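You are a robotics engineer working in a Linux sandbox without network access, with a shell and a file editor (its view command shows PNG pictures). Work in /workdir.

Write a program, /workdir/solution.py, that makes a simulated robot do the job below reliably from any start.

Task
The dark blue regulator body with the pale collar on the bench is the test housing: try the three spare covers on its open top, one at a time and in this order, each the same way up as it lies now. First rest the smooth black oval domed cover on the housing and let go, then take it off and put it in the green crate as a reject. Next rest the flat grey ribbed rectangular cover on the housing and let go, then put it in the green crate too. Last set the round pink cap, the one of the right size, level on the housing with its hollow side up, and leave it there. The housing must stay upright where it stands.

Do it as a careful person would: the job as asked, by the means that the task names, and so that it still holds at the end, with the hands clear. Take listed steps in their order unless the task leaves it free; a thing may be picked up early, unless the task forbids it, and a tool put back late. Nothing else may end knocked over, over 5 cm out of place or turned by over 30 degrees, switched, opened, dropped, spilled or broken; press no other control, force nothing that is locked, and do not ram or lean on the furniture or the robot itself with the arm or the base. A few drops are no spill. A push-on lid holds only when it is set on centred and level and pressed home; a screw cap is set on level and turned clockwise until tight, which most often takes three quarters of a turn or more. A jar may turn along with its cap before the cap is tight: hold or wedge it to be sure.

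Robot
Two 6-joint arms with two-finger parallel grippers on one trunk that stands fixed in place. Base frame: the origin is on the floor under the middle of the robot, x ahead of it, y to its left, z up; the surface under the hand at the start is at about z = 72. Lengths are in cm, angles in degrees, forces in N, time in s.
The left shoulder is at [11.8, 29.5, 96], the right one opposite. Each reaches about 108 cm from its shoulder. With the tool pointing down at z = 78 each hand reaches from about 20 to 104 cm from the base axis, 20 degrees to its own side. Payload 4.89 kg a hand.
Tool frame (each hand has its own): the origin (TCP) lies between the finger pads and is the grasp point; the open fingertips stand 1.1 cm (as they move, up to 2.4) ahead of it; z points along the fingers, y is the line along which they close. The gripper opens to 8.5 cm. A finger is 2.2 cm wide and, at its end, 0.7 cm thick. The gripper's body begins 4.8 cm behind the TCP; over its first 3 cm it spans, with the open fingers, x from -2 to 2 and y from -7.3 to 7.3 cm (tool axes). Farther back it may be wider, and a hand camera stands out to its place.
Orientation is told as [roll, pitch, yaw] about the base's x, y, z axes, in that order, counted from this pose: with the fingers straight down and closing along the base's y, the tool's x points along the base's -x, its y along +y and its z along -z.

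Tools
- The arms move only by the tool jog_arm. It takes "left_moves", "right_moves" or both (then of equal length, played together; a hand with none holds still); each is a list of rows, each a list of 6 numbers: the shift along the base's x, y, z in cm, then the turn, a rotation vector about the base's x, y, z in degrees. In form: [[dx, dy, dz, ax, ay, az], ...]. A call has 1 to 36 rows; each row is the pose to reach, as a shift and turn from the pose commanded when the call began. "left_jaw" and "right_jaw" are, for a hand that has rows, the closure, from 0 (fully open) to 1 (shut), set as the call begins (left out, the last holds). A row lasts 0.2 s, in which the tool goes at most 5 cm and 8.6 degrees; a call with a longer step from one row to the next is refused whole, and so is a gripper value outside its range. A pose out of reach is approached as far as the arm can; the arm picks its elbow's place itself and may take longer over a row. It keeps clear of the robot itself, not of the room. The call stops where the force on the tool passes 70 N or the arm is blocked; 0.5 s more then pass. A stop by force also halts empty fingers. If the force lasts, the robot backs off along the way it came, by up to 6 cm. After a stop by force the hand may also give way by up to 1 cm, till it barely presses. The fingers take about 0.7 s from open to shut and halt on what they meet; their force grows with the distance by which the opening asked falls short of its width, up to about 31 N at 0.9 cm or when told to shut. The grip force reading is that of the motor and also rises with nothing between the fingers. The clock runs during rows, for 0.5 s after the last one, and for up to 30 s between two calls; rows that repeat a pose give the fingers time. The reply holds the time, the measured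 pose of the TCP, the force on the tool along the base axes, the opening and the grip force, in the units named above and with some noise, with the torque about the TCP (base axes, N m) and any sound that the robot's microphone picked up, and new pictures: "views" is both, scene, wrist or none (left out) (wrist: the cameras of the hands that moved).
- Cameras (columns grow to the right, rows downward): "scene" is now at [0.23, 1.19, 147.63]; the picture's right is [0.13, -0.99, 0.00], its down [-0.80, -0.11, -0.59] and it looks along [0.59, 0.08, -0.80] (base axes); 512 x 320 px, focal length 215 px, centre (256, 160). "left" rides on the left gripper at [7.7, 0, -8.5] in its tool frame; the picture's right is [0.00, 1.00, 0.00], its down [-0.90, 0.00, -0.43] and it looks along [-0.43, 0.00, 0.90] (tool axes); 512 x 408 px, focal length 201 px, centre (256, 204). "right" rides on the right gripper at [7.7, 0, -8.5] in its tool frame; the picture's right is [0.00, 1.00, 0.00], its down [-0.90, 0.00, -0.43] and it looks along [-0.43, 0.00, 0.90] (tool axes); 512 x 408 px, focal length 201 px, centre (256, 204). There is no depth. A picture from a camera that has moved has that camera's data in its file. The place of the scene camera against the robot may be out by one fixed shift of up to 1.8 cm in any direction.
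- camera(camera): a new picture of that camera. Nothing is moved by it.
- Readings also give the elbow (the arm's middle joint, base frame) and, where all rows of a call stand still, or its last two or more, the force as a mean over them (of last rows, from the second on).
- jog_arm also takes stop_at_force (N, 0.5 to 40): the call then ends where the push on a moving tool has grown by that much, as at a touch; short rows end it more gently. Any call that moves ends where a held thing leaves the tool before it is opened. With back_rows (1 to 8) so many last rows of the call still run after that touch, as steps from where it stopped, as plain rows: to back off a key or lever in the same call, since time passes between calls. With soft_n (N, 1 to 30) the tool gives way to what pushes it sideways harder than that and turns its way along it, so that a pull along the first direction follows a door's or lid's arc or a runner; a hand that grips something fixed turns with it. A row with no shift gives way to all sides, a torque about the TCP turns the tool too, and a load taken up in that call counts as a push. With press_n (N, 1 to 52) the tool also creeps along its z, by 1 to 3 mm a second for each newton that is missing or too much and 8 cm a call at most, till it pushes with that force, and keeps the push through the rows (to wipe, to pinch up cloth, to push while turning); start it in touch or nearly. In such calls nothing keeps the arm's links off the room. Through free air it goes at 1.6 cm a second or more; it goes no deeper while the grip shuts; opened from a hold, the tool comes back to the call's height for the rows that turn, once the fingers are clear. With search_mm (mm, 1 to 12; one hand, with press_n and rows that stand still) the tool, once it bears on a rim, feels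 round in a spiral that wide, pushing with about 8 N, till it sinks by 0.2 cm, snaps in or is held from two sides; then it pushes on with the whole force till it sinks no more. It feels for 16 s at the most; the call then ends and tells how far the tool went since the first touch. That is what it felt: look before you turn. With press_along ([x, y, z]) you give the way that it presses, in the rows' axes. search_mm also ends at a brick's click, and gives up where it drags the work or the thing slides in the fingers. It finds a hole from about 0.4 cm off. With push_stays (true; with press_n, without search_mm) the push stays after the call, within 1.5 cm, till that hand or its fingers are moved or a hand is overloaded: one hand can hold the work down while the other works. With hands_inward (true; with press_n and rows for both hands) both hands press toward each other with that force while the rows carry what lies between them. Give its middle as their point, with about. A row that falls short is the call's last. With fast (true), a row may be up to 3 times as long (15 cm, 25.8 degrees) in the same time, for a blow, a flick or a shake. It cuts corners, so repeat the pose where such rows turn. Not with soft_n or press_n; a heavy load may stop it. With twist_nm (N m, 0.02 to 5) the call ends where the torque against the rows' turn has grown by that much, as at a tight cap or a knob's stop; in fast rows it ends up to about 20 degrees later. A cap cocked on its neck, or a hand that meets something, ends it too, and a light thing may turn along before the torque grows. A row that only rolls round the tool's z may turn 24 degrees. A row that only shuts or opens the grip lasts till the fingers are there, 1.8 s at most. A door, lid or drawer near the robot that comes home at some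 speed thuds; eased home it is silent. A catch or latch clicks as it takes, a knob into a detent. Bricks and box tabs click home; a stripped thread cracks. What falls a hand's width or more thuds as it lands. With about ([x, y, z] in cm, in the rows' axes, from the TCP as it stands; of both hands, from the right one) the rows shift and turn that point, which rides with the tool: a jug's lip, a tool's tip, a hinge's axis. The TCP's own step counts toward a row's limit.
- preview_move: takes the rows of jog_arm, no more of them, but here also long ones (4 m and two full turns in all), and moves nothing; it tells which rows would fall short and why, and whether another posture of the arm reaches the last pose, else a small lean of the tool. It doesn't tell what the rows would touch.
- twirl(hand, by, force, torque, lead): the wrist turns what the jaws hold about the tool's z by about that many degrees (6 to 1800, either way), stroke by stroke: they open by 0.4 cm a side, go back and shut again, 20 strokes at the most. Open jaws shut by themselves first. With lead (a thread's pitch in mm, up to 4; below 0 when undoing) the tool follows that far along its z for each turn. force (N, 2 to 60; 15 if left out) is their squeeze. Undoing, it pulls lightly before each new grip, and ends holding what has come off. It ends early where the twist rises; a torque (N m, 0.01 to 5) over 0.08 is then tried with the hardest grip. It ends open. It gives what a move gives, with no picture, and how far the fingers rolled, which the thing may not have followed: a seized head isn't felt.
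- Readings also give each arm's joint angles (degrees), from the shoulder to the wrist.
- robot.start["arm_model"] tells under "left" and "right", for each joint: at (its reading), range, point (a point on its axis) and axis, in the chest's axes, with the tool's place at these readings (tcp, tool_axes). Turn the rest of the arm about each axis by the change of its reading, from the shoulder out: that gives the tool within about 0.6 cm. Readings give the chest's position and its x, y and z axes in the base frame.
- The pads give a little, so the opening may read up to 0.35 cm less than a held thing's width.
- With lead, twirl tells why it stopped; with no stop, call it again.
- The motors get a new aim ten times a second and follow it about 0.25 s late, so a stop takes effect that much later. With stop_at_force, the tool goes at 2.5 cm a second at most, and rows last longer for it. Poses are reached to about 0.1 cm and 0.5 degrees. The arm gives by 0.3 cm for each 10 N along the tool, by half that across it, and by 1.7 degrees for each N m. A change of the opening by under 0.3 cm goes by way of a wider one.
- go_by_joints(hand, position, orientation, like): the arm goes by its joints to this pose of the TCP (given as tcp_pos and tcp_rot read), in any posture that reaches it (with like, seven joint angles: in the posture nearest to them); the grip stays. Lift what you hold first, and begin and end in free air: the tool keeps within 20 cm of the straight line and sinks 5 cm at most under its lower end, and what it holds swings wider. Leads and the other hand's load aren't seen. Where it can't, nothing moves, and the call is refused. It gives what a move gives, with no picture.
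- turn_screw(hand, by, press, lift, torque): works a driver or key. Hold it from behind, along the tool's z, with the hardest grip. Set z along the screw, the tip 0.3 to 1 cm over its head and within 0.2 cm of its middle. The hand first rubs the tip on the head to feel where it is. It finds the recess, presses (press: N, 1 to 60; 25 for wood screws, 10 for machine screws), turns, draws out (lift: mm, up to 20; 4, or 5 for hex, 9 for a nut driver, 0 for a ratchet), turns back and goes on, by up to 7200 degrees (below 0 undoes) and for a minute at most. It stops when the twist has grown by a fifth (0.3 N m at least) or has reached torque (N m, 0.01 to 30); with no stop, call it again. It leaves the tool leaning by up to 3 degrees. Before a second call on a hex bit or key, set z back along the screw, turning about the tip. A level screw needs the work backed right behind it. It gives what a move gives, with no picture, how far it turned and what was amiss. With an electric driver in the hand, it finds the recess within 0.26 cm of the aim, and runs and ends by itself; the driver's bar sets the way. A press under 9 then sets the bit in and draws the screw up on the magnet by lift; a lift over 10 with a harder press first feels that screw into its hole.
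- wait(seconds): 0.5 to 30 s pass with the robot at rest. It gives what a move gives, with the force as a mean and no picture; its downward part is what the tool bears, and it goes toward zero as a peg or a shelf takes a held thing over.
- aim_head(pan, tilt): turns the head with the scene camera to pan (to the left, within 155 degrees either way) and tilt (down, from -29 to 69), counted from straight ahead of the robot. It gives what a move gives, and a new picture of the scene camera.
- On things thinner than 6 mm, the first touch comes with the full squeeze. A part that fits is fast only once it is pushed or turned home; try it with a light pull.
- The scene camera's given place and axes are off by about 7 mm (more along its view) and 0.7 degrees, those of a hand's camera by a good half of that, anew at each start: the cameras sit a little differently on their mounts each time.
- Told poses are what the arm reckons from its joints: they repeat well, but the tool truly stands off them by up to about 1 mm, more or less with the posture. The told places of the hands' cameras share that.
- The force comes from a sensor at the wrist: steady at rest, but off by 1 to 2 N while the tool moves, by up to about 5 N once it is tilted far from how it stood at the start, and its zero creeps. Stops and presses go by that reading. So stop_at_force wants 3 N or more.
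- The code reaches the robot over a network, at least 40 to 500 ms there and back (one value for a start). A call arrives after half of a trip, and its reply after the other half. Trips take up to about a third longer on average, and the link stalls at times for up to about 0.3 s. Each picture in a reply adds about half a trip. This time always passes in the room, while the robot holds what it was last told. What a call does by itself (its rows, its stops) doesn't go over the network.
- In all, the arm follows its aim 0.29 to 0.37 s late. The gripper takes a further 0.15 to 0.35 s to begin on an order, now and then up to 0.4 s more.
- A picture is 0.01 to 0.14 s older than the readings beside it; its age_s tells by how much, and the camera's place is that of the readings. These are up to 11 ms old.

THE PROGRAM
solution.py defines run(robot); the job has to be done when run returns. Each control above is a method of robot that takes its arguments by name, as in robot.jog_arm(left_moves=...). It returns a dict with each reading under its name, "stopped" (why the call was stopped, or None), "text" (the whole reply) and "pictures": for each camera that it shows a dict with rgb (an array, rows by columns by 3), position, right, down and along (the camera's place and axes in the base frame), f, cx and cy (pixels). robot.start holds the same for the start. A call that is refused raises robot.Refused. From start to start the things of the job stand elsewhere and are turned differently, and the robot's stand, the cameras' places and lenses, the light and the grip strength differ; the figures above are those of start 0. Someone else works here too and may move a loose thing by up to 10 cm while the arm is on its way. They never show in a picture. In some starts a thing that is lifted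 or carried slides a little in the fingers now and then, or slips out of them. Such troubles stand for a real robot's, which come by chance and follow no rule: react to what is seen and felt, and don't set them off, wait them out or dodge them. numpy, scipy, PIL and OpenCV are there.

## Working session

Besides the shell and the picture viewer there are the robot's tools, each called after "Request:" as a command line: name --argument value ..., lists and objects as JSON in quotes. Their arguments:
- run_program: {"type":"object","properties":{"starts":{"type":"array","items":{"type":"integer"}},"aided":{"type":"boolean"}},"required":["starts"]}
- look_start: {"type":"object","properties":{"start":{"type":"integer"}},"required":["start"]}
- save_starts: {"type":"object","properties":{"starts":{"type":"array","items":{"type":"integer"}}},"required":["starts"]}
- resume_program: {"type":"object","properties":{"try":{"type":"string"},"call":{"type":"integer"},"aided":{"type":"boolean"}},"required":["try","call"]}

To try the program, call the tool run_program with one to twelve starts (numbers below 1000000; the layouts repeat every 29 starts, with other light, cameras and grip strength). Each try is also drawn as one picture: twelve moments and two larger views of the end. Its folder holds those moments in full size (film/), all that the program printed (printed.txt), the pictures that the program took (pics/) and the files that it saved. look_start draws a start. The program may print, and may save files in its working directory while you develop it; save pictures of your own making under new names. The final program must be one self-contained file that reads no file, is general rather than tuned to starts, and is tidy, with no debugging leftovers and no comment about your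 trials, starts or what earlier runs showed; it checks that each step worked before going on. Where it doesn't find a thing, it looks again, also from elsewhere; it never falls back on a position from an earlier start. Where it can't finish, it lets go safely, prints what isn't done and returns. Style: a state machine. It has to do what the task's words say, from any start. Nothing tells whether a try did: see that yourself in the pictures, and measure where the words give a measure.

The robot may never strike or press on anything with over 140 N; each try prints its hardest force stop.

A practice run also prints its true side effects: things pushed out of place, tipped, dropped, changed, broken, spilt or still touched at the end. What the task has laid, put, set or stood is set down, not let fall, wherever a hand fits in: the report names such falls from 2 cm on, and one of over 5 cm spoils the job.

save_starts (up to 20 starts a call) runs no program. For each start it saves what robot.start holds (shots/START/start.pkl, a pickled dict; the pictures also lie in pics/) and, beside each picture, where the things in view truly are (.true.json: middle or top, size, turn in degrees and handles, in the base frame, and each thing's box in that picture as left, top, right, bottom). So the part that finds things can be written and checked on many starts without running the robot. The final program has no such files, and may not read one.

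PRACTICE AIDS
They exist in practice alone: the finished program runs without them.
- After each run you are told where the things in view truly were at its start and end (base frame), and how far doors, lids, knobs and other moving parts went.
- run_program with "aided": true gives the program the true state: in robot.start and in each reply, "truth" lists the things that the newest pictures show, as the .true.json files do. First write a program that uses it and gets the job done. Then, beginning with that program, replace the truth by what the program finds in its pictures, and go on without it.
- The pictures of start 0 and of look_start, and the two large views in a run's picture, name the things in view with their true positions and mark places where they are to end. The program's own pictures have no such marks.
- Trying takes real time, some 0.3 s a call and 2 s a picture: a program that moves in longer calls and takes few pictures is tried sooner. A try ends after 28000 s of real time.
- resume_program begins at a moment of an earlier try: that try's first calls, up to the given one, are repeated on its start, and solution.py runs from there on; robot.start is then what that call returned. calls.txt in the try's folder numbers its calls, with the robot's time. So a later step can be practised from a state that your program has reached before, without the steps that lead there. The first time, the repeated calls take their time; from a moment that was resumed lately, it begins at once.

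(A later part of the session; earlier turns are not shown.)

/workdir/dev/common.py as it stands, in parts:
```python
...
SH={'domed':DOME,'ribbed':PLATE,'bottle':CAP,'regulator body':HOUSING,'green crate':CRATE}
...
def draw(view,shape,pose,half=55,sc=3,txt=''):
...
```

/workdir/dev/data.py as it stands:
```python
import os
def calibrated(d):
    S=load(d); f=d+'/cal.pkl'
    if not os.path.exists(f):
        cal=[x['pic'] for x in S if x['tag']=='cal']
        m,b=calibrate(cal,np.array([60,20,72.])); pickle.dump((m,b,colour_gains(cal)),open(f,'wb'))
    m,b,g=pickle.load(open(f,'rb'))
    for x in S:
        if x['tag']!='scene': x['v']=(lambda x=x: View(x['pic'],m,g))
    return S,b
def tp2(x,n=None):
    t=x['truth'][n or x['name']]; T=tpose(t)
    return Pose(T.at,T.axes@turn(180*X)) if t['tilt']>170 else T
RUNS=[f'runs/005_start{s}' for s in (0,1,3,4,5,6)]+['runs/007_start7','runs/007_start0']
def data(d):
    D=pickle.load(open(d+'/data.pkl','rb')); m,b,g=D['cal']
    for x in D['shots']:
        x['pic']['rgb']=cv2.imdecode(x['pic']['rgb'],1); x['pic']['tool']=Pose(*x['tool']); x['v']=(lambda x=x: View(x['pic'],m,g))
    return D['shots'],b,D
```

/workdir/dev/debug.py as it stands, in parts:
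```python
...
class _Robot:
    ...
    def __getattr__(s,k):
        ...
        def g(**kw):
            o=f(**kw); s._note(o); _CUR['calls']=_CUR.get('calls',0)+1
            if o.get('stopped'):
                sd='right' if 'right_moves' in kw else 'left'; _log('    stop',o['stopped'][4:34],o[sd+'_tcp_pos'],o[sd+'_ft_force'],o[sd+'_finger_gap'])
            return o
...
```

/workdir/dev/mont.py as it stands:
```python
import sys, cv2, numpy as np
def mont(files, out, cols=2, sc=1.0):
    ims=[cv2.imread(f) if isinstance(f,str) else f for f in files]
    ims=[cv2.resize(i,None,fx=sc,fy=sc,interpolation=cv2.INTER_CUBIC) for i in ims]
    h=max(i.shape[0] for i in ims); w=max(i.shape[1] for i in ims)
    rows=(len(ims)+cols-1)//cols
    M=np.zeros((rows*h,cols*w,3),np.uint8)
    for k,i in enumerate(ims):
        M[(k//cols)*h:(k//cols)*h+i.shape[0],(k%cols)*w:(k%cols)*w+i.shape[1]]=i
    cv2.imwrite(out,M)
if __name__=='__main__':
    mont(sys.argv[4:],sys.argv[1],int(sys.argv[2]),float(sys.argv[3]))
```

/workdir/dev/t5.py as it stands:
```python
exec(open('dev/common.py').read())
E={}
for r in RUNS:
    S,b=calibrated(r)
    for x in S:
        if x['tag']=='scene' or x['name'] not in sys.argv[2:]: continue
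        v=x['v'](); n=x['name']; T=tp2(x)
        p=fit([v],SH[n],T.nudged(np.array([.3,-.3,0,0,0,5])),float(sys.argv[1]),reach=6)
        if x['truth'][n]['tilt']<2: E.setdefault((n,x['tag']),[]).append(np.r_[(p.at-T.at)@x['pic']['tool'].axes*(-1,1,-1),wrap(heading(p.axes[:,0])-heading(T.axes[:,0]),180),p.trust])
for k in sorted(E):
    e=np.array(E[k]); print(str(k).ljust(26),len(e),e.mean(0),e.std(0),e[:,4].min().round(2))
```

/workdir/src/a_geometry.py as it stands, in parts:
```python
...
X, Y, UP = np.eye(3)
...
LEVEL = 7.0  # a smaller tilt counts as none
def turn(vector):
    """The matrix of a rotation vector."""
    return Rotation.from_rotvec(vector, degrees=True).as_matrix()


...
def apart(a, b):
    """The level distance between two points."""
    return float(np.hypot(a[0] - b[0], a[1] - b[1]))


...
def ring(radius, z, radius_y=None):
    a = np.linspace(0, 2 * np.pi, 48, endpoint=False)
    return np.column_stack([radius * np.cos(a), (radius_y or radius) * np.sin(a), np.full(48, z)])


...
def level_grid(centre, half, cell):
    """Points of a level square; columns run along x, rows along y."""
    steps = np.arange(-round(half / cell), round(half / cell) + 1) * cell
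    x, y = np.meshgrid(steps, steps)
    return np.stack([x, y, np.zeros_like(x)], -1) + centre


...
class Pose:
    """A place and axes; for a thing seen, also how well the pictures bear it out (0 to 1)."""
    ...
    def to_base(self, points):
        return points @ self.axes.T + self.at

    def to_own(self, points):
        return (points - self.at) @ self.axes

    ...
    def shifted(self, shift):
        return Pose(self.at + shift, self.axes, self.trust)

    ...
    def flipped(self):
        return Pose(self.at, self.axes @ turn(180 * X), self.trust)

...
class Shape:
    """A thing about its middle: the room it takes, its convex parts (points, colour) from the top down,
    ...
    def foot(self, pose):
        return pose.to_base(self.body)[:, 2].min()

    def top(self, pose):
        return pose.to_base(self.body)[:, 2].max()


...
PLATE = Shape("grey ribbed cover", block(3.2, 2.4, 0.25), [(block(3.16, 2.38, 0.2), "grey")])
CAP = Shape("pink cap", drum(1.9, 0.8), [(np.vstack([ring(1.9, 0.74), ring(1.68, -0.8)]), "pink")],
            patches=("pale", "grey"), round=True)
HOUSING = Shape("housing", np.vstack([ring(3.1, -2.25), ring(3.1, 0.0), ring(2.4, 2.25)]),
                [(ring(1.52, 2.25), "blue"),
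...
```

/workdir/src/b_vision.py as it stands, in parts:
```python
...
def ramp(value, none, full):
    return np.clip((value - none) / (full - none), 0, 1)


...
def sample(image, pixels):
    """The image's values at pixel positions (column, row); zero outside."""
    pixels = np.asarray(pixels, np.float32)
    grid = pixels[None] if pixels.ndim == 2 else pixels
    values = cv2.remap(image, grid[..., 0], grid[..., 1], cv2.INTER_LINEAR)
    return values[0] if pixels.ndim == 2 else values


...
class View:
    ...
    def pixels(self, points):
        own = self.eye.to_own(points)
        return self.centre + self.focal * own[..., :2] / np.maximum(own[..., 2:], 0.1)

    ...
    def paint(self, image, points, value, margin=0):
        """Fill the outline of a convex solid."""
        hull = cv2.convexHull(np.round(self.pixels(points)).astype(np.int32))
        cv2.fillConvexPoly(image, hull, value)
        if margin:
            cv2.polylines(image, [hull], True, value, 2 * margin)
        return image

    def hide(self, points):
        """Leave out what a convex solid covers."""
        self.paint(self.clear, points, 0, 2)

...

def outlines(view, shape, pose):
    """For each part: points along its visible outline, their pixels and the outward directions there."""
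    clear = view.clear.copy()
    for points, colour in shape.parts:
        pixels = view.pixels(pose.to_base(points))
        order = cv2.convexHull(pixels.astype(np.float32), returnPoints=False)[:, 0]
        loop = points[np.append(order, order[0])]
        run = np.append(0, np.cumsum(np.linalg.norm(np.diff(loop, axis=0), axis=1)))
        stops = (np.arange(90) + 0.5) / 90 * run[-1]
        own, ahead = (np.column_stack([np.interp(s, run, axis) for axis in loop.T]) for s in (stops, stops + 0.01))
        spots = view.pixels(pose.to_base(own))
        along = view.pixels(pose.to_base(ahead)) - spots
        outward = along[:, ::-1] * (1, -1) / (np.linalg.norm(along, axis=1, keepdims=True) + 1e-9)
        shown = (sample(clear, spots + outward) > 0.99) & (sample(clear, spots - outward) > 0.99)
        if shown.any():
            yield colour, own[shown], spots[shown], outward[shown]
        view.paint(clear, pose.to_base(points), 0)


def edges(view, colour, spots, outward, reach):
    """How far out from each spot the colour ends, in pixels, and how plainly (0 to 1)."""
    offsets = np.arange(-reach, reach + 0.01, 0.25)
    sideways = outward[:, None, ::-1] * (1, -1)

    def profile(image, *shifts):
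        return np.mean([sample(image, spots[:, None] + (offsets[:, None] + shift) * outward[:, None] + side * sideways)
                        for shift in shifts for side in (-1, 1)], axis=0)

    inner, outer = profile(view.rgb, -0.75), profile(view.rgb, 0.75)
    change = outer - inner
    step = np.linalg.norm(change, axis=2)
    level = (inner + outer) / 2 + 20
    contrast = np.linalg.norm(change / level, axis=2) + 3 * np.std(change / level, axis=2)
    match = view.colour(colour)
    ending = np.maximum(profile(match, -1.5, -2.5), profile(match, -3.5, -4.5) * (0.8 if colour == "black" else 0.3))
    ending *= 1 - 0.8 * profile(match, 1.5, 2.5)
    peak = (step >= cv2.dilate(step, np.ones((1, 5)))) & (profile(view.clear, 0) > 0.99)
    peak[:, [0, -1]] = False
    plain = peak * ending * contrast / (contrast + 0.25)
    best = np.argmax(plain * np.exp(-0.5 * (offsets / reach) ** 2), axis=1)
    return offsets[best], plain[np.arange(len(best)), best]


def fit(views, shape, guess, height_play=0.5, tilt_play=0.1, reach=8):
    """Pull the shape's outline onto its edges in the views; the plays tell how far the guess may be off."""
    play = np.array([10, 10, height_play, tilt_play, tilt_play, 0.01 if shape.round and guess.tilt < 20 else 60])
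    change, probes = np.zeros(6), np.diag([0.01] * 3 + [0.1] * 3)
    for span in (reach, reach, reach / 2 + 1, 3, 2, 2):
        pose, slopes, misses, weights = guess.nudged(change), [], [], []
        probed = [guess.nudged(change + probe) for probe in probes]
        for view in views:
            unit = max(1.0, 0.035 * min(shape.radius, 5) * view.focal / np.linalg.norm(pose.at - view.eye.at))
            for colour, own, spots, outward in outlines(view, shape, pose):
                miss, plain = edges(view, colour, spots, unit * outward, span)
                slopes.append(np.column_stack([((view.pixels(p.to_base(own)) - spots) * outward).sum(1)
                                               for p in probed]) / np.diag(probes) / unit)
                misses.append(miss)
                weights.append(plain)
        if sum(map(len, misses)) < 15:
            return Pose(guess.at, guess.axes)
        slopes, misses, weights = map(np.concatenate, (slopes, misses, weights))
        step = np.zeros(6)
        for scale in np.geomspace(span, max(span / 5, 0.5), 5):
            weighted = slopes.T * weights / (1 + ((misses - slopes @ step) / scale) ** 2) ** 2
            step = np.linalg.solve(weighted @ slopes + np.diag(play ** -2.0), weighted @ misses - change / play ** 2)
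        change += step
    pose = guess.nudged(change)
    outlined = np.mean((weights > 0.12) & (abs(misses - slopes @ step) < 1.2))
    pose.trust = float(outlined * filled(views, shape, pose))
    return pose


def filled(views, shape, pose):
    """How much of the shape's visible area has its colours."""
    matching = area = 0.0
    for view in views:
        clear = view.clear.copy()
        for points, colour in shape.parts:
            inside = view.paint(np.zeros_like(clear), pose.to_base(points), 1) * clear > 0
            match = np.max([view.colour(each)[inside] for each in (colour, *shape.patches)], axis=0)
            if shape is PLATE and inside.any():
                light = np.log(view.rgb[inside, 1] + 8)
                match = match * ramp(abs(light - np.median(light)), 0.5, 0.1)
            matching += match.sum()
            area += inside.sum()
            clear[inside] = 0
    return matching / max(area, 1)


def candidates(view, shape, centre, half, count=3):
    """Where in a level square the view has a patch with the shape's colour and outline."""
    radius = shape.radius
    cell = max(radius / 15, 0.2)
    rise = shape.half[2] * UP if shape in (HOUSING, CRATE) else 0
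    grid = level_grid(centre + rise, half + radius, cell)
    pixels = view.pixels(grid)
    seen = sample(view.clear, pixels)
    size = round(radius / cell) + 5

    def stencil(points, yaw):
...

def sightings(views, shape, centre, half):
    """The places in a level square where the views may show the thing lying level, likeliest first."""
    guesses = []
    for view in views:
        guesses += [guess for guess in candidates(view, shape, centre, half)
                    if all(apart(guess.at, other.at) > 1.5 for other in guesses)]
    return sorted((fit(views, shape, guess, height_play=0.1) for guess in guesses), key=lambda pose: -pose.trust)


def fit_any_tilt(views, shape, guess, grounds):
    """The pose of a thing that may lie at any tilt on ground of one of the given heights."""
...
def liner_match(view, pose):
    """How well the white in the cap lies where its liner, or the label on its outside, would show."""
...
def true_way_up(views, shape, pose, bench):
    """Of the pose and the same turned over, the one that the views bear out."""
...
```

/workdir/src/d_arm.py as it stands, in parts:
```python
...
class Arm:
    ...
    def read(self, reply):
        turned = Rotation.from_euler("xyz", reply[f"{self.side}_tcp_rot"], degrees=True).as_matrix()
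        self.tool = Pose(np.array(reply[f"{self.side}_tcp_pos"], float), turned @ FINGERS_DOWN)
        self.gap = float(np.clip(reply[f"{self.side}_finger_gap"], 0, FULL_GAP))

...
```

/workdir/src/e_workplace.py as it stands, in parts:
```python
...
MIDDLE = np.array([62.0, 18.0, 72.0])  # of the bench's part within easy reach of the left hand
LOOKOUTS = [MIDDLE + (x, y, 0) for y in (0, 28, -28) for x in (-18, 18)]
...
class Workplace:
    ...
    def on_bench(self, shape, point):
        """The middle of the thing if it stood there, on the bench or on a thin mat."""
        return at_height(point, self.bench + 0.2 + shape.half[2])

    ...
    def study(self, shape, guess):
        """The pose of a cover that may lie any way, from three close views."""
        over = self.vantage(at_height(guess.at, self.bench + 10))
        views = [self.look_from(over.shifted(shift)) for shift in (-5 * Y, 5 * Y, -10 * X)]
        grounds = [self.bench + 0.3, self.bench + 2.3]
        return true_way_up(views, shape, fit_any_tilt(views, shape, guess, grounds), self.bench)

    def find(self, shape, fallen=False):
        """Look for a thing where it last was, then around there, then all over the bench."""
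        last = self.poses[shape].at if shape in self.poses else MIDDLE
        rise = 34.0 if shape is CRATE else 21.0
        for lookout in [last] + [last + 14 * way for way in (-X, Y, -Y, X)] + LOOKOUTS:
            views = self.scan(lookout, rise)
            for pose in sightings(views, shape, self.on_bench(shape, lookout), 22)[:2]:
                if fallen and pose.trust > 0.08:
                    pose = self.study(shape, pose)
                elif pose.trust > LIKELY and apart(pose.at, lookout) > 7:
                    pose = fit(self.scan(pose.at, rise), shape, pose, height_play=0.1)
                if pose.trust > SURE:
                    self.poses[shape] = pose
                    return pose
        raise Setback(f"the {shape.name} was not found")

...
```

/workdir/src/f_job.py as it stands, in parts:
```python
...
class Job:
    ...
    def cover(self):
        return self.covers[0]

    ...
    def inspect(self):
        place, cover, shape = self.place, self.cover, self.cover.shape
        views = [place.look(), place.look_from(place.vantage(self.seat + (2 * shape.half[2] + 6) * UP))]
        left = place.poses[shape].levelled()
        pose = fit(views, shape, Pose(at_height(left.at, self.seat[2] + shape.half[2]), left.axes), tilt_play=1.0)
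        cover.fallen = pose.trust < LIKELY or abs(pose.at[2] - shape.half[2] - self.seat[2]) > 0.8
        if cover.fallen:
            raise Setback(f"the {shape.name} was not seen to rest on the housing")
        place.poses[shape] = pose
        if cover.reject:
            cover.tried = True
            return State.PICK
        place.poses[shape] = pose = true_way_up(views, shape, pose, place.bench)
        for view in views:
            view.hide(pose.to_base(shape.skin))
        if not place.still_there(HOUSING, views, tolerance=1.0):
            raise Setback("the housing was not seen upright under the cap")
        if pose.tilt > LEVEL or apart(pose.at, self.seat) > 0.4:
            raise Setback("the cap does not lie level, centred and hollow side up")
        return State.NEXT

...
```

```bash
cd /workdir && cat runs/009_start2/log.txt
```

```text
SURVEY black t=0 call=0 shot=0
    green c [ 40.51 -24.01  80.45] tilt 0 trust 0.83 err [ 0.01  0.09 -0.05] ttilt 0
    housing [86.43 17.15 74.6 ] tilt 0 trust 0.86 err [ 0.03 -0.05 -0.  ] ttilt 0
    black d [46.15 11.72 73.52] tilt 0 trust 0.66 err [0.05 0.02 0.12] ttilt 0
    grey ri [62.56 15.56 72.58] tilt 0 trust 0.78 err [ 0.06 -0.04 -0.02] ttilt 0
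    pink ca [47.04 22.3  72.97] tilt 0 trust 0.81 err [ 0.04 -0.    0.17] ttilt 0
LOCATE black t=71 call=32 shot=14
    black d [46.12 11.68 73.53] tilt 0 trust 0.81 err [ 0.02 -0.02  0.13] ttilt 0
PICK black t=78 call=37 shot=16
    stop ped in row 25 (left hand): the [46.13, 11.66, 73.09] [0.7, 0.1, 1.1] 8.52
    grip w 7.9 gap 7.97 yaw -6 lean 0 rel [0.04 0.07 0.09]
    black d [46.15 11.67 73.36] tilt 0 trust 0.85 err [ 0.05  0.07 -2.44] ttilt 0
TRY_ON black t=102 call=48 shot=18
    held black d [86.44 17.14 80.28] tilt 0 trust 0.79 err [ 0.14 -0.06 -0.02] ttilt 0 slid [-0.04 -0.02 -0.01]
    stop ped in row 16 (left hand): the [86.52, 17.21, 78.34] [0.8, 0.1, 0.7] 7.97
    black d [86.52 17.19 78.26] tilt 0 trust 0.79 err [ 0.12 -0.01 -0.04] ttilt 0
    housing [86.49 17.16 74.6 ] tilt 0 trust 0.83 err [ 0.09 -0.04 -0.  ] ttilt 0
INSPECT black t=119 call=55 shot=19
    black d [86.44 17.2  78.29] tilt 0 trust 0.79 err [ 0.04  0.   -0.01] ttilt 0
PICK black t=122 call=58 shot=21
    grip w 7.9 gap 7.97 yaw -1 lean 0 rel [-0.01 -0.   -0.91]
    black d [86.43 17.22 78.34] tilt 0 trust 0.78 err [ 0.13  0.02 -2.36] ttilt 0
REJECT black t=145 call=69 shot=23
    held black d [ 43.56 -17.96  98.96] tilt 0 trust 0.91 err [0.06 0.04 0.06] ttilt 0 slid [-0.05  0.04 -0.01]
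    stop ped in row 13 (left hand): the [43.47, -18.09, 74.57] [0.8, -0.3, 0.4] 7.97
    black d [ 43.28 -18.33  74.67] tilt 0 trust 0.83 err [-0.02  0.07  0.07] ttilt 0
NEXT black t=166 call=78 shot=25
LOCATE grey  t=166 call=78 shot=25
    grey ri [62.5  15.59 72.52] tilt 0 trust 0.82 err [ 0.   -0.01 -0.08] ttilt 0
PICK grey  t=175 call=83 shot=27
    stop ped in row 17 (left hand): the [62.56, 15.47, 73.61] [-0.2, -0.2, 1.1] 8.23
    grip w 6.4 gap 6.41 yaw 58 lean 0 rel [ 0.05 -0.01  1.47]
    grey ri [62.56 15.53 72.75] tilt 0 trust 0.85 err [ 0.06 -0.07 -2.35] ttilt 0
TRY_ON grey  t=197 call=94 shot=29
    held grey ri [86.46 17.17 79.09] tilt 0 trust 0.67 err [-0.04 -0.03  0.09] ttilt 0 slid [-0.01 -0.01  0.  ]
    stop ped in row 16 (left hand): the [86.58, 17.11, 78.72] [0.4, -0.2, 0.3] 6.41
    grey ri [86.53 17.11 77.25] tilt 0 trust 0.67 err [ 0.03 -0.09  0.15] ttilt 0
    housing [86.49 17.18 74.6 ] tilt 0 trust 0.84 err [ 0.09 -0.02 -0.  ] ttilt 0
INSPECT grey  t=213 call=101 shot=30
    grey ri [86.49 17.13 77.3 ] tilt 0 trust 0.90 err [-0.01 -0.07  0.2 ] ttilt 0
PICK grey  t=216 call=104 shot=32
    grip w 6.4 gap 6.41 yaw -0 lean 0 rel [0.01 0.01 0.65]
    grey ri [86.51 17.15 77.24] tilt 0 trust 0.85 err [ 0.01 -0.05 -2.36] ttilt 0
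REJECT grey  t=238 call=115 shot=34
    held grey ri [ 43.44 -30.01  97.47] tilt 1 trust 0.76 err [-0.06 -0.01  0.17] ttilt 0 slid [ 0.01  0.04 -0.01]
    stop ped in row 11 (left hand): the [43.77, -30.09, 75.04] [0.7, 0.3, 0.9] 6.41
    grey ri [ 43.79 -30.1   73.49] tilt 0 trust 0.84 err [0.09 0.   0.09] ttilt 0
NEXT grey  t=259 call=124 shot=36
LOCATE pink  t=259 call=124 shot=36
    pink ca [47.   22.28 73.  ] tilt 0 trust 0.96 err [-0.   -0.02  0.2 ] ttilt 0
PICK pink  t=268 call=129 shot=38
    stop ped in row 21 (left hand): the [47.03, 22.23, 73.98] [0.3, -0.3, 0.6] 5.64
    grip w 3.8 gap 3.77 yaw -0 lean 0 rel [-0.01 -0.03  1.53]
    pink ca [47.04 22.28 72.82] tilt 0 trust 0.88 err [ 0.04 -0.02 -2.48] ttilt 0
TRY_ON pink  t=290 call=140 shot=40
    held pink ca [86.87 17.2  79.63] tilt 17 trust 0.64 err [ 0.47 -0.1   0.03] ttilt 0 slid [-0.37 -0.01  0.  ]
    stop ped in row 10 (left hand): the [85.7, 17.16, 79.53] [0.3, 0.0, 0.6] 3.77
    pink ca [86.5  17.16 78.17] tilt 0 trust 0.64 err [ 0.4  -0.04  0.47] ttilt 0
    housing [86.46 17.16 74.6 ] tilt 0 trust 0.75 err [ 0.06 -0.04 -0.  ] ttilt 0
INSPECT pink  t=306 call=147 shot=41
    pink ca [86.18 17.22 77.65] tilt 0 trust 0.76 err [ 0.08  0.02 -0.05] ttilt 0
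NEXT pink  t=309 call=150 shot=43
end t 314.3 cpu 17
```

View /workdir/runs/009_start2/film.png

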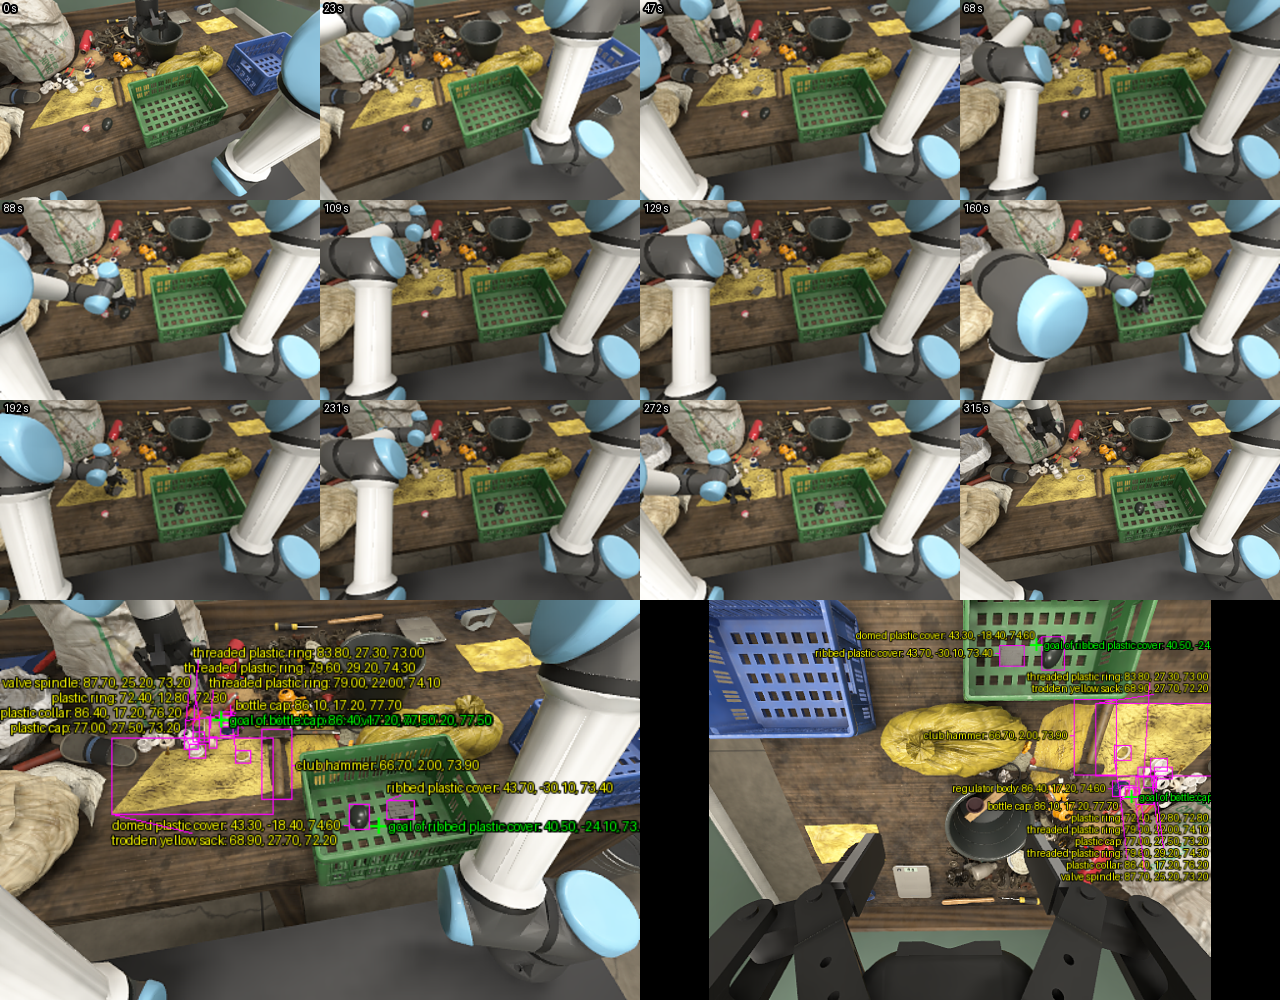

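```bash
cd /workdir && cat > dev/t16.py <<'E'
exec(open('dev/common.py').read())
S,b,D=data('runs/009_start2'); ims=[]
for k in (38,39,40,41,42):
    x=S[k]; v=x['v'](); T=tp2(x)
    for play in ((0.1,10) if k==40 else (0.1,)):
        p=fit([v],CAP,Pose(*x['held']) if x['held'] else T,0.03,play,reach=6); im=draw(v,CAP,p,48,3,f'{p.trust:.2f} {p.tilt:.0f} {liner_match(v,p):.2f} {liner_match(v,p.flipped()):.2f} f{filled([v],CAP,p):.2f}')
        c=v.pixels(p.at)
        for r,z in ((1.65,.8),(1.5,-.5)):
            for q in v.pixels(p.to_base(ring(r,z))): cv2.circle(im,tuple(np.round((q-c+48)*3).astype(int).tolist()),1,(255,255,0) if z>0 else (255,0,0),-1)
        ims.append(im)
mont(ims,'dev/a.png',6)
E
python dev/t16.py
```

```text
(no output)
```

View /workdir/dev/a.png

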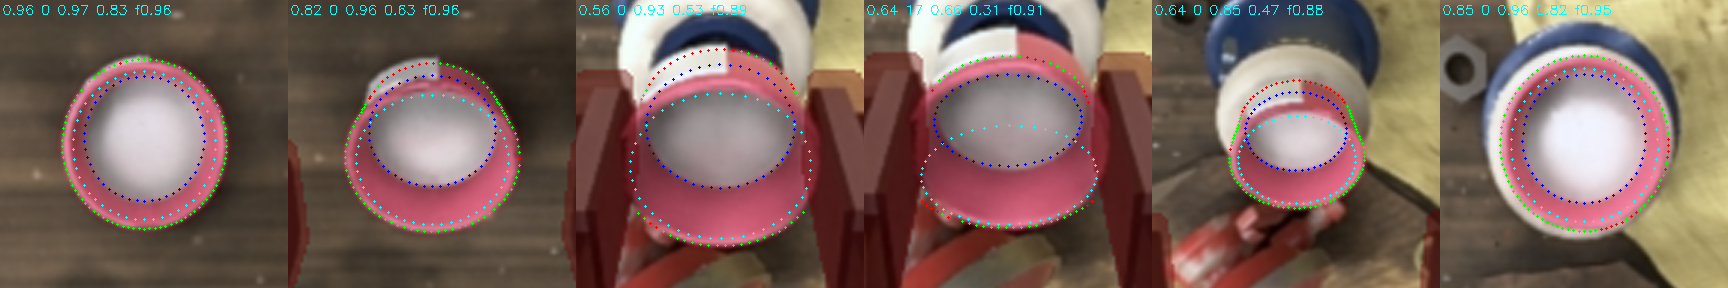

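```bash
cd /workdir && python - <<'E'
s=open('src/a_geometry.py').read()
s=s.replace('''HOUSING = Shape(''','''CAP_MOUTH, CAP_LINER = (1.7, 0.76), (1.5, -0.5)  # radius and height of its opening, and of the white disc inside
HOUSING = Shape(''')
open('src/a_geometry.py','w').write(s)

s=open('src/b_vision.py').read()
i=s.index("def outlines("); j=s.index("def edges(")
s=s[:i]+'''def through(view, pose, disc, pixels):
    """Which pixels look through a disc (radius, height) on a thing's axis."""
    eye, rays = pose.to_own(view.eye.at), view.rays(pixels) @ pose.axes
    return np.linalg.norm(eye[:2] + rays[:, :2] * (disc[1] - eye[2]) / rays[:, 2:], axis=1) < disc[0]


def outlines(view, shape, pose):
    """For each visible border of a colour: points along it, their pixels and the directions out of the colour."""
    clear = view.clear.copy()

    def border(colour, own, ahead, clear):
        spots = view.pixels(pose.to_base(own))
        along = view.pixels(pose.to_base(ahead)) - spots
        outward = along[:, ::-1] * (1, -1) / (np.linalg.norm(along, axis=1, keepdims=True) + 1e-9)
        shown = (sample(clear, spots + outward) > 0.99) & (sample(clear, spots - outward) > 0.99)
        if shown.any():
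            yield colour, own[shown], spots[shown], outward[shown]

    for points, colour in shape.parts:
        pixels = view.pixels(pose.to_base(points))
        order = cv2.convexHull(pixels.astype(np.float32), returnPoints=False)[:, 0]
        loop = points[np.append(order, order[0])]
        run = np.append(0, np.cumsum(np.linalg.norm(np.diff(loop, axis=0), axis=1)))
        stops = (np.arange(90) + 0.5) / 90 * run[-1]
        own, ahead = (np.column_stack([np.interp(s, run, axis) for axis in loop.T]) for s in (stops, stops + 0.01))
        yield from border(colour, own, ahead, clear)
        view.paint(clear, pose.to_base(points), 0)
    if shape is CAP and pose.to_own(view.eye.at)[2] > 0:
        for disc, other in itertools.permutations((CAP_MOUTH, CAP_LINER)):
            own = ring(*disc)[through(view, pose, other, view.pixels(pose.to_base(ring(*disc))))]
            if len(own):
                yield from border("pink", own, own @ turn(UP).T, view.clear)


'''+s[j:]
i=s.index("def filled("); j=s.index("def candidates(")
s=s[:i]+'''def filled(views, shape, pose):
    """How much of the shape's visible area has its colours: evenly on the plate, round a white liner in the cap."""
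    matching = area = 0.0
    for view in views:
        clear = view.clear.copy()
        for points, colour in shape.parts:
            inside = view.paint(np.zeros_like(clear), pose.to_base(points), 1) * clear > 0
            if not inside.any():
                continue
            match = np.max([view.colour(each)[inside] for each in (colour, *shape.patches)], axis=0)
            if shape is PLATE:
                light = np.log(view.rgb[inside, 1] + 8)
                match *= ramp(abs(light - np.median(light)), 0.5, 0.1)
            if shape is CAP:
                pixels, pink = np.argwhere(inside)[:, ::-1], view.colour(colour)[inside]
                mouth, liner = (through(view, pose, disc, pixels) for disc in (CAP_MOUTH, CAP_LINER))
                if pose.to_own(view.eye.at)[2] > 0:
                    match[mouth] = np.where(liner, 1 - pink, pink)[mouth]
                else:
                    match[liner] = pink[liner]
            matching += match.sum()
            area += inside.sum()
            clear[inside] = 0
    return matching / max(area, 1)


'''+s[j:]
i=s.index("def sightings(")
s=s[:i]+'''def sightings(views, shape, centre, half, height_play=0.1):
    """The places in a level square where the views may show the thing lying level, likeliest first."""
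    guesses = []
    for view in views:
        guesses += [guess for guess in candidates(view, shape, centre, half)
                    if all(apart(guess.at, other.at) > 1.5 for other in guesses)]
    found = []
    for pose in sorted((fit(views, shape, guess, height_play) for guess in guesses), key=lambda pose: -pose.trust):
        if all(apart(pose.at, other.at) > shape.radius for other in found):
            found.append(pose)
    return found


def shows_ribs(view, pose):
    """Whether the plate's upper side is seen to be lined along it much more than across it."""
    pixels = view.pixels(pose.to_base(level_grid(0.15 * UP, 1.9, 0.05)))
    if pose.to_own(view.eye.at)[2] < 0 or sample(view.clear, pixels).mean() < 0.95:
        return False
    logs = np.log(sample(view.rgb.mean(2), pixels) + 15)
    fine = logs - cv2.GaussianBlur(logs, (0, 0), 5)
    return np.median(fine, axis=1).std() - np.median(fine, axis=0).std() > 0.01


def fit_any_way(views, shape, guess, grounds):
    """The pose of a cover that may lie at any tilt, either way up, at about one of the given heights."""
    tilts = [np.zeros(3)] + [tilt * turn(way * UP) @ X for tilt in (35, 80) for way in range(0, 360, 45)]
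    other_way = turn(90 * UP if shape is PLATE else 180 * X)
    poses = []
    for ground, tilt, axes in itertools.product(grounds, tilts, (guess.axes, guess.axes @ other_way)):
        start = Pose(guess.at, turn(tilt) @ axes)
        start = start.shifted((ground - shape.foot(start)) * UP)
        poses.append(fit(views, shape, start, height_play=3, tilt_play=30, reach=12))
        if not tilt.any():
            poses.append(fit(views, shape, start, height_play=3, reach=12))

    def likelihood(pose):
        sunk = max(min(grounds) - 0.8 - shape.foot(pose), 0)
        return pose.trust - 0.04 * (1 < pose.tilt < 179) - 0.2 * sunk

    best = max(poses, key=likelihood)
    if shape is PLATE and not any(shows_ribs(view, best) for view in views):
        return best.flipped()
    return best
'''
open('src/b_vision.py','w').write(s)

s=open('src/e_workplace.py').read()
s=s.replace('''        return true_way_up(views, shape, fit_any_tilt(views, shape, guess, grounds), self.bench)
''','''        if apart(guess.at, self.poses[HOUSING].at) < 4:
            grounds.append(HOUSING.top(self.poses[HOUSING]))
        return fit_any_way(views, shape, guess, grounds)
''')
s=s.replace('''else MIDDLE
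        rise''','''else self.on_bench(shape, MIDDLE)
        around = [last + 14 * way for way in (-X, Y, -Y, X)]
        rise''')
s=s.replace('''[last] + [last + 14 * way for way in (-X, Y, -Y, X)] + LOOKOUTS:''','''[last] + [self.on_bench(shape, point) for point in around + LOOKOUTS]:''')
s=s.replace("sightings(views, shape, self.on_bench(shape, lookout), 22)[:2]","sightings(views, shape, lookout, 22, height_play=1.0 if fallen else 0.1)[:2]")
open('src/e_workplace.py','w').write(s)
s=open('src/f_job.py').read()
s=s.replace("        place.poses[shape] = pose = true_way_up(views, shape, pose, place.bench)\n","")
s=s.replace('''        if pose.tilt > LEVEL or apart(pose.at, self.seat) > 0.4:
''','''        if cover.fallen or pose.tilt > LEVEL or apart(pose.at, self.seat) > 0.4:
''').replace('''        for view in views:
            view.hide(pose''','''        cover.fallen = fit(views, shape, pose.flipped()).trust > pose.trust
        for view in views:
            view.hide(pose''')
open('src/f_job.py','w').write(s)
E
python dev/t5.py 1 bottle
cat > dev/t17.py <<'E'
exec(open('dev/common.py').read())
L=[]
for r in RUNS[:6]: L+=[x for x in calibrated(r)[0] if x['tag'] in('lift','housing','above','crate')]
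L+=[x for x in data('runs/009_start2')[0] if x['held']]
for n in ('bottle','domed','ribbed'):
    o=[]
    for x in L:
        if x['name']!=n: continue
        v=x['v'](); T=tp2(x); a,b=(fit([v],SH[n],T,0.03,p,reach=6) for p in (.1,10)); o.append(f"{x['truth'][n]['tilt']}:{b.tilt:.0f}/{b.trust-a.trust:+.2f}/{apart(b.at,T.at):.1f}")
    print(n,' '.join(o))
E
python dev/t17.py
```

```text
('bottle', 'above')        5 [-0.08  0.06  0.09  5.    0.77] [0.06 0.09 0.07 0.   0.05] 0.67
('bottle', 'close')        5 [-0.05  0.03  0.07  5.    0.92] [0.07 0.06 0.05 0.   0.02] 0.89
('bottle', 'final')        10 [-0.04  0.05  0.05  5.    0.77] [0.11 0.09 0.06 0.   0.05] 0.64
('bottle', 'grip')         5 [-0.08  0.01  0.09  5.    0.84] [0.05 0.08 0.05 0.   0.03] 0.81
('bottle', 'high')         5 [-0.08  0.    0.64  5.    0.92] [0.08 0.08 0.18 0.   0.02] 0.9
('bottle', 'housing')      5 [-0.07  0.03  0.07  5.    0.79] [0.05 0.08 0.06 0.   0.01] 0.78
('bottle', 'hover')        5 [-0.07  0.02  0.07  5.    0.86] [0.07 0.07 0.04 0.   0.02] 0.84
('bottle', 'lift')         5 [-0.1   0.    0.1   5.    0.82] [0.04 0.07 0.06 0.   0.01] 0.8
('bottle', 'stereo')       4 [-0.11 -0.03  0.54  5.    0.87] [0.1  0.11 0.2  0.   0.04] 0.83
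('bottle', 'up')           4 [-0.06  0.01  0.02  5.    0.83] [0.12 0.12 0.1  0.   0.11] 0.69
bottle 0:2/+0.01/0.1 0:0/-0.02/0.2 0:0/-0.01/0.2 0:1/+0.02/0.1 0:1/-0.01/0.0 0:1/+0.00/0.2 0:0/+0.00/0.1 0:1/+0.00/0.1 0:0/-0.01/0.1 0:0/-0.00/0.1 0:1/+0.02/0.1 0:1/+0.00/0.1 0:1/+0.03/0.1 0:1/+0.03/0.1 0:2/+0.03/0.1 0:1/+0.04/0.1
domed 0:3/+0.08/0.1 0:2/-0.00/0.1 0:3/-0.03/0.3 0:2/-0.01/0.1 0:2/-0.01/0.0 0:2/-0.02/0.0 0:2/-0.01/0.1 0:1/+0.01/0.1 1:3/-0.02/0.1 7:2/-0.01/0.1 0:6/-0.03/0.3 0:8/+0.06/0.1 0:3/+0.02/0.1 0:4/-0.03/0.1 1:4/-0.03/0.0 0:2/+0.00/0.3 10:3/-0.01/0.1 14:1/+0.03/0.2 1:4/-0.01/0.0 1:4/+0.06/0.1 0:3/+0.02/0.1 0:4/+0.04/0.2 0:6/+0.07/0.1 1:5/+0.08/0.1 0:4/+0.10/0.0 0:5/+0.03/0.1 0:7/+0.08/0.0
ribbed 0:1/-0.01/0.2 0:1/-0.02/0.1 0:1/-0.00/0.1 0:0/-0.01/0.1 0:1/-0.02/0.1 0:1/+0.02/0.1 6:4/+0.17/0.1 6:5/+0.20/0.1 7:8/+0.17/0.2 7:5/+0.15/0.1 0:1/-0.03/0.1 0:1/-0.05/0.1 0:2/-0.00/0.2 0:1/+0.00/0.0 0:0/-0.04/0.0 0:1/-0.02/0.1 0:1/+0.06/0.1 0:1/-0.01/0.3 0:2/+0.00/0.2 0:1/+0.00/0.1 0:2/-0.02/0.1 1:1/-0.01/0.1 0:1/+0.03/0.1 0:1/+0.02/0.2 0:1/-0.00/0.3 0:3/+0.02/0.2 1:2/+0.00/0.2 1:2/+0.02/0.1 0:1/-0.01/0.1 0:2/-0.03/0.1
```

```bash
cd /workdir && sed -i "s/o\['stopped'\]\[4:34\]/o['stopped'].split(': ',1)[-1][22:42]/" dev/debug.py && cat src/*.py dev/debug.py > solution.py && cat > dev/brief.py <<'E'
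import sys,re
for d in sys.argv[1:]:
    print('==',d); L=open(d+'/log.txt').read().split('\n'); head=''
    for l in L:
        if l[:1].isupper(): head=l; continue
        m=re.search(r'err \[\s*(\S+)\s+(\S+)',l); t=re.search(r'trust (\S+)',l); tt=re.search(r'ttilt (\d+)',l)
        odd='!!' in l or 'study' in l or l.startswith('end') or 'File' in l or (m and max(abs(float(m[1])),abs(float(m[2])))>0.3) or (t and float(t[1])<0.55) or (tt and int(tt[1])>4) or ('stop' in l and 'changed' not in l) or ('grip' in l and 'lean 0' not in l)
        if odd: print(head,'|',re.sub(' +',' ',l)); head=' '
E
```

```text
(no output)
```

Request:
run_program --starts '[1,5,0,4]' --aided true

```text
start 1: the program ran to its end; ended at 541 s after 319 calls; force stops 0; side effects: tray grey was dropped, not set down; ribbed plastic cover was let fall 19 cm into its place; picture: runs/010_start1/film.png
truly, at the start (base frame, cm): domed plastic cover middle [40.7, 14.6, 73.4], turned 143.0 degrees; regulator body middle [81.4, 17.2, 74.6], turned -100.0 degrees; crate plastic top [35.5, -24.1, 73.2], turned -90.0 degrees; ribbed plastic cover middle [58.8, 15.7, 72.6], turned -12.0 degrees; bottle cap middle [42.3, 37.0, 72.8], turned -6.0 degrees; yellow sack end middle [66.7, -9.9, 72.2], turned -90.0 degrees; broken plastic housing middle [64.9, -22.0, 73.4], turned 156.0 degrees; green crate middle [35.5, -24.1, 80.5], turned -90.0 degrees; plastic chip middle [70.2, -18.7, 72.9], turned -87.0 degrees; club hammer middle [61.7, 2.0, 73.9], turned -93.0 degrees; cold chisel middle [73.8, -11.6, 73.1], turned -99.0 degrees; pipe bush middle [76.3, -3.4, 73.6], turned -77.0 degrees; cap nut middle [69.6, 3.7, 72.7], turned -79.0 degrees; grey sack end middle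 [70.3, -29.1, 72.2], turned -90.0 degrees
truly, at the end (base frame, cm): domed plastic cover middle [39.5, -18.8, 74.6], turned 149.0 degrees; regulator body middle [81.4, 17.2, 74.6], turned -100.0 degrees; crate plastic top [36.8, -24.7, 73.2], turned -92.0 degrees; ribbed plastic cover middle [46.2, -19.5, 73.4], turned -89.0 degrees; bottle cap middle [42.3, 37.0, 72.8], turned -6.0 degrees; open cream sack middle [45.7, 72.5, 81.6], turned -90.0 degrees
truly, parts that move: orange regulator knob turns from 0 (shut) to 90 (open) degrees: 0 at the start, 0 to 0 on the way, 0 at the end; red regulator knob turns from 0 (shut) to 90 (open) degrees: -0 at the start, -0 to -0 on the way, -0 at the end; pliers handle turns from 0 (shut) to 28 (open) degrees: 0 at the start, 0 to 0 on the way, -0 at the end
Setback in TRY_ON: it slipped out of the fingers
Setback in REJECT: it slipped out of the fingers
Setback in PICK: a finger met something above the edge of the grey ribbed cover
Setback in PICK: a finger met something above the edge of the grey ribbed cover
Setback in PICK: a finger met something above the edge of the grey ribbed cover
Setback in PICK: a finger met something above the edge of the grey ribbed cover
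Setback in PICK: a finger met something above the edge of the grey ribbed cover
Setback in PICK: a finger met something above the edge of the grey ribbed cover
Setback in PICK: a finger met something above the edge of the grey ribbed cover
Not done: the grey ribbed cover has not been put in the crate.
Not done: the pink cap has not been left on the housing.

start 5: the program ran to its end; ended at 398 s after 207 calls; force stops 0; side effects: none; picture: runs/010_start5/film.png
truly, at the start (base frame, cm): domed plastic cover middle [42.9, 17.2, 73.4], turned -21.0 degrees; regulator body middle [81.4, 17.2, 74.6], turned -100.0 degrees; crate plastic top [34.7, -27.6, 73.2], turned -90.0 degrees; ribbed plastic cover middle [55.1, 15.3, 72.6], turned -137.0 degrees; bottle cap middle [47.5, 32.4, 72.8], turned -71.0 degrees
truly, at the end (base frame, cm): domed plastic cover middle [37.7, -21.6, 74.6], turned -26.0 degrees; regulator body middle [81.4, 17.2, 74.6], turned -100.0 degrees; crate plastic top [34.7, -27.6, 73.2], turned -90.0 degrees; ribbed plastic cover middle [37.9, -33.5, 73.4], turned -90.0 degrees; bottle cap middle [81.4, 17.2, 77.7], turned -116.0 degrees; plastic ring middle [67.4, 12.8, 72.8], turned -96.0 degrees; threaded plastic ring middle [74.0, 22.0, 74.1], turned -1.0 degrees; trodden yellow sack middle [63.9, 27.7, 72.2], turned -90.0 degrees; plastic collar middle [81.4, 17.2, 76.2], turned -100.0 degrees; plastic cap middle [72.0, 27.5, 73.2], turned 146.0 degrees; threaded plastic ring middle [74.6, 29.2, 74.3], turned 3.0 degrees; club hammer middle [61.7, 2.0, 73.9], turned -93.0 degrees; valve spindle middle [82.7, 25.2, 73.2], turned -89.0 degrees; small pawl middle [76.5, 9.2, 72.2], turned 57.0 degrees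; threaded plastic ring middle [78.8, 27.3, 73.0], turned -92.0 degrees; hex nut middle [79.6, 13.5, 72.3], turned -62.0 degrees
truly, parts that move: orange regulator knob turns from 0 (shut) to 90 (open) degrees: 0 at the start, 0 to 0 on the way, 0 at the end; red regulator knob turns from 0 (shut) to 90 (open) degrees: -0 at the start, -0 to -0 on the way, -0 at the end; pliers handle turns from 0 (shut) to 28 (open) degrees: 0 at the start, 0 to 0 on the way, 0 at the end
Setback in PICK: it slipped out of the fingers
Setback in TRY_ON: it slipped out of the fingers
Done: both rejects were tried and are in the crate, and the pink cap is on the housing.

start 0: the program ran to its end; ended at 276 s after 170 calls; force stops 0; side effects: none; picture: runs/010_start0/film.png
truly, at the start (base frame, cm): domed plastic cover middle [45.0, 19.1, 73.4], turned -154.0 degrees; regulator body middle [86.4, 22.2, 74.6], turned -100.0 degrees; crate plastic top [40.5, -19.1, 73.2], turned -90.0 degrees; ribbed plastic cover middle [61.8, 18.3, 72.6], turned -60.0 degrees; bottle cap middle [45.2, 33.7, 72.8], turned 138.0 degrees; green crate middle [40.5, -19.1, 80.5], turned -90.0 degrees; open cream sack middle [50.7, 77.5, 81.6], turned -90.0 degrees
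truly, at the end (base frame, cm): domed plastic cover middle [43.4, -13.0, 74.6], turned -153.0 degrees; regulator body middle [86.4, 22.2, 74.6], turned -99.0 degrees; crate plastic top [40.5, -19.1, 73.2], turned -90.0 degrees; ribbed plastic cover middle [43.5, -25.0, 73.4], turned 0.0 degrees; bottle cap middle [86.5, 22.2, 77.7], turned -175.0 degrees; plastic ring middle [72.4, 17.8, 72.8], turned -96.0 degrees; trodden yellow sack middle [68.9, 32.7, 72.2], turned -90.0 degrees; club hammer middle [66.7, 7.0, 73.9], turned -93.0 degrees; threaded plastic ring middle [79.0, 27.0, 74.1], turned -1.0 degrees; plastic collar middle [86.4, 22.2, 76.2], turned -99.0 degrees; plastic cap middle [77.0, 32.6, 73.2], turned 146.0 degrees; small pawl middle [81.5, 14.3, 72.2], turned 57.0 degrees; zinc shard middle [81.0, 7.7, 73.0], turned -87.0 degrees; threaded plastic ring middle [79.6, 34.2, 74.3], turned 3.0 degrees; hex nut middle [84.6, 18.6, 72.3], turned -62.0 degrees; valve spindle middle [87.7, 30.2, 73.2], turned -89.0 degrees
truly, parts that move: orange regulator knob turns from 0 (shut) to 90 (open) degrees: 0 at the start, 0 to 0 on the way, 0 at the end; red regulator knob turns from 0 (shut) to 90 (open) degrees: -0 at the start, -0 to -0 on the way, -0 at the end; pliers handle turns from 0 (shut) to 28 (open) degrees: 0 at the start, 0 to 0 on the way, 0 at the end
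Setback in PICK: the pink cap was no longer where it had been seen
Done: both rejects were tried and are in the crate, and the pink cap is on the housing.

start 4: the program ran to its end; ended at 403 s after 232 calls; force stops 0; side effects: none; picture: runs/010_start4/film.png
truly, at the start (base frame, cm): domed plastic cover middle [44.7, 11.4, 73.4], turned -98.0 degrees; regulator body middle [81.4, 12.2, 74.6], turned -100.0 degrees; crate plastic top [35.5, -29.1, 73.2], turned -90.0 degrees; ribbed plastic cover middle [59.6, 7.6, 72.6], turned -77.0 degrees; bottle cap middle [44.1, 34.8, 72.8], turned 34.0 degrees; black sandal middle [75.4, 52.6, 75.6], turned 68.0 degrees; open cream sack middle [45.7, 67.5, 81.6], turned -90.0 degrees; threaded plastic ring middle [78.3, 36.4, 74.2], turned -149.0 degrees; plastic nipple middle [77.4, 39.6, 73.4], turned 145.0 degrees; brass nipple middle [74.0, 31.9, 72.9], turned 6.0 degrees; yellow sack end middle [66.7, -14.9, 72.2], turned -90.0 degrees; broken plastic collar middle [80.8, 35.0, 74.1], turned 86.0 degrees; green crate middle [35.5, -29.1, 80.5], turned -90.0 degrees; trodden white sack middle [61.5, 68.6, 73.7], turned -90.0 degrees; broken plastic housing middle [64.9, -27.0, 73.4], turned 156.0 degrees
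truly, at the end (base frame, cm): domed plastic cover middle [38.4, -23.0, 74.6], turned -90.0 degrees; regulator body middle [81.4, 12.2, 74.6], turned -100.0 degrees; crate plastic top [35.5, -29.1, 73.2], turned -90.0 degrees; ribbed plastic cover middle [38.2, -34.9, 73.4], turned -90.0 degrees; bottle cap middle [81.5, 12.2, 77.7], turned 6.0 degrees; trodden yellow sack middle [63.9, 22.7, 72.2], turned -90.0 degrees; threaded plastic ring middle [74.0, 17.0, 74.1], turned -1.0 degrees; threaded plastic ring middle [74.6, 24.2, 74.3], turned 2.0 degrees; plastic cap middle [72.0, 22.6, 73.2], turned 146.0 degrees; plastic ring middle [67.4, 7.8, 72.8], turned -96.0 degrees; plastic collar middle [81.4, 12.2, 76.2], turned -100.0 degrees; valve spindle middle [82.7, 20.2, 73.2], turned -89.0 degrees; rubber diaphragm middle [76.8, 28.7, 73.6], turned -81.0 degrees; plastic collar middle [79.2, 26.3, 74.0], turned -96.0 degrees; threaded plastic ring middle [78.8, 22.3, 73.0], turned -92.0 degrees; brass nipple middle [74.0, 31.9, 72.9], turned 6.0 degrees
truly, parts that move: orange regulator knob turns from 0 (shut) to 90 (open) degrees: 0 at the start, 0 to 0 on the way, 0 at the end; red regulator knob turns from 0 (shut) to 90 (open) degrees: -0 at the start, -0 to -0 on the way, -0 at the end; pliers handle turns from 0 (shut) to 28 (open) degrees: 0 at the start, 0 to 0 on the way, 0 at the end
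Setback in TRY_ON: it slipped out of the fingers
Done: both rejects were tried and are in the crate, and the pink cap is on the housing.
```

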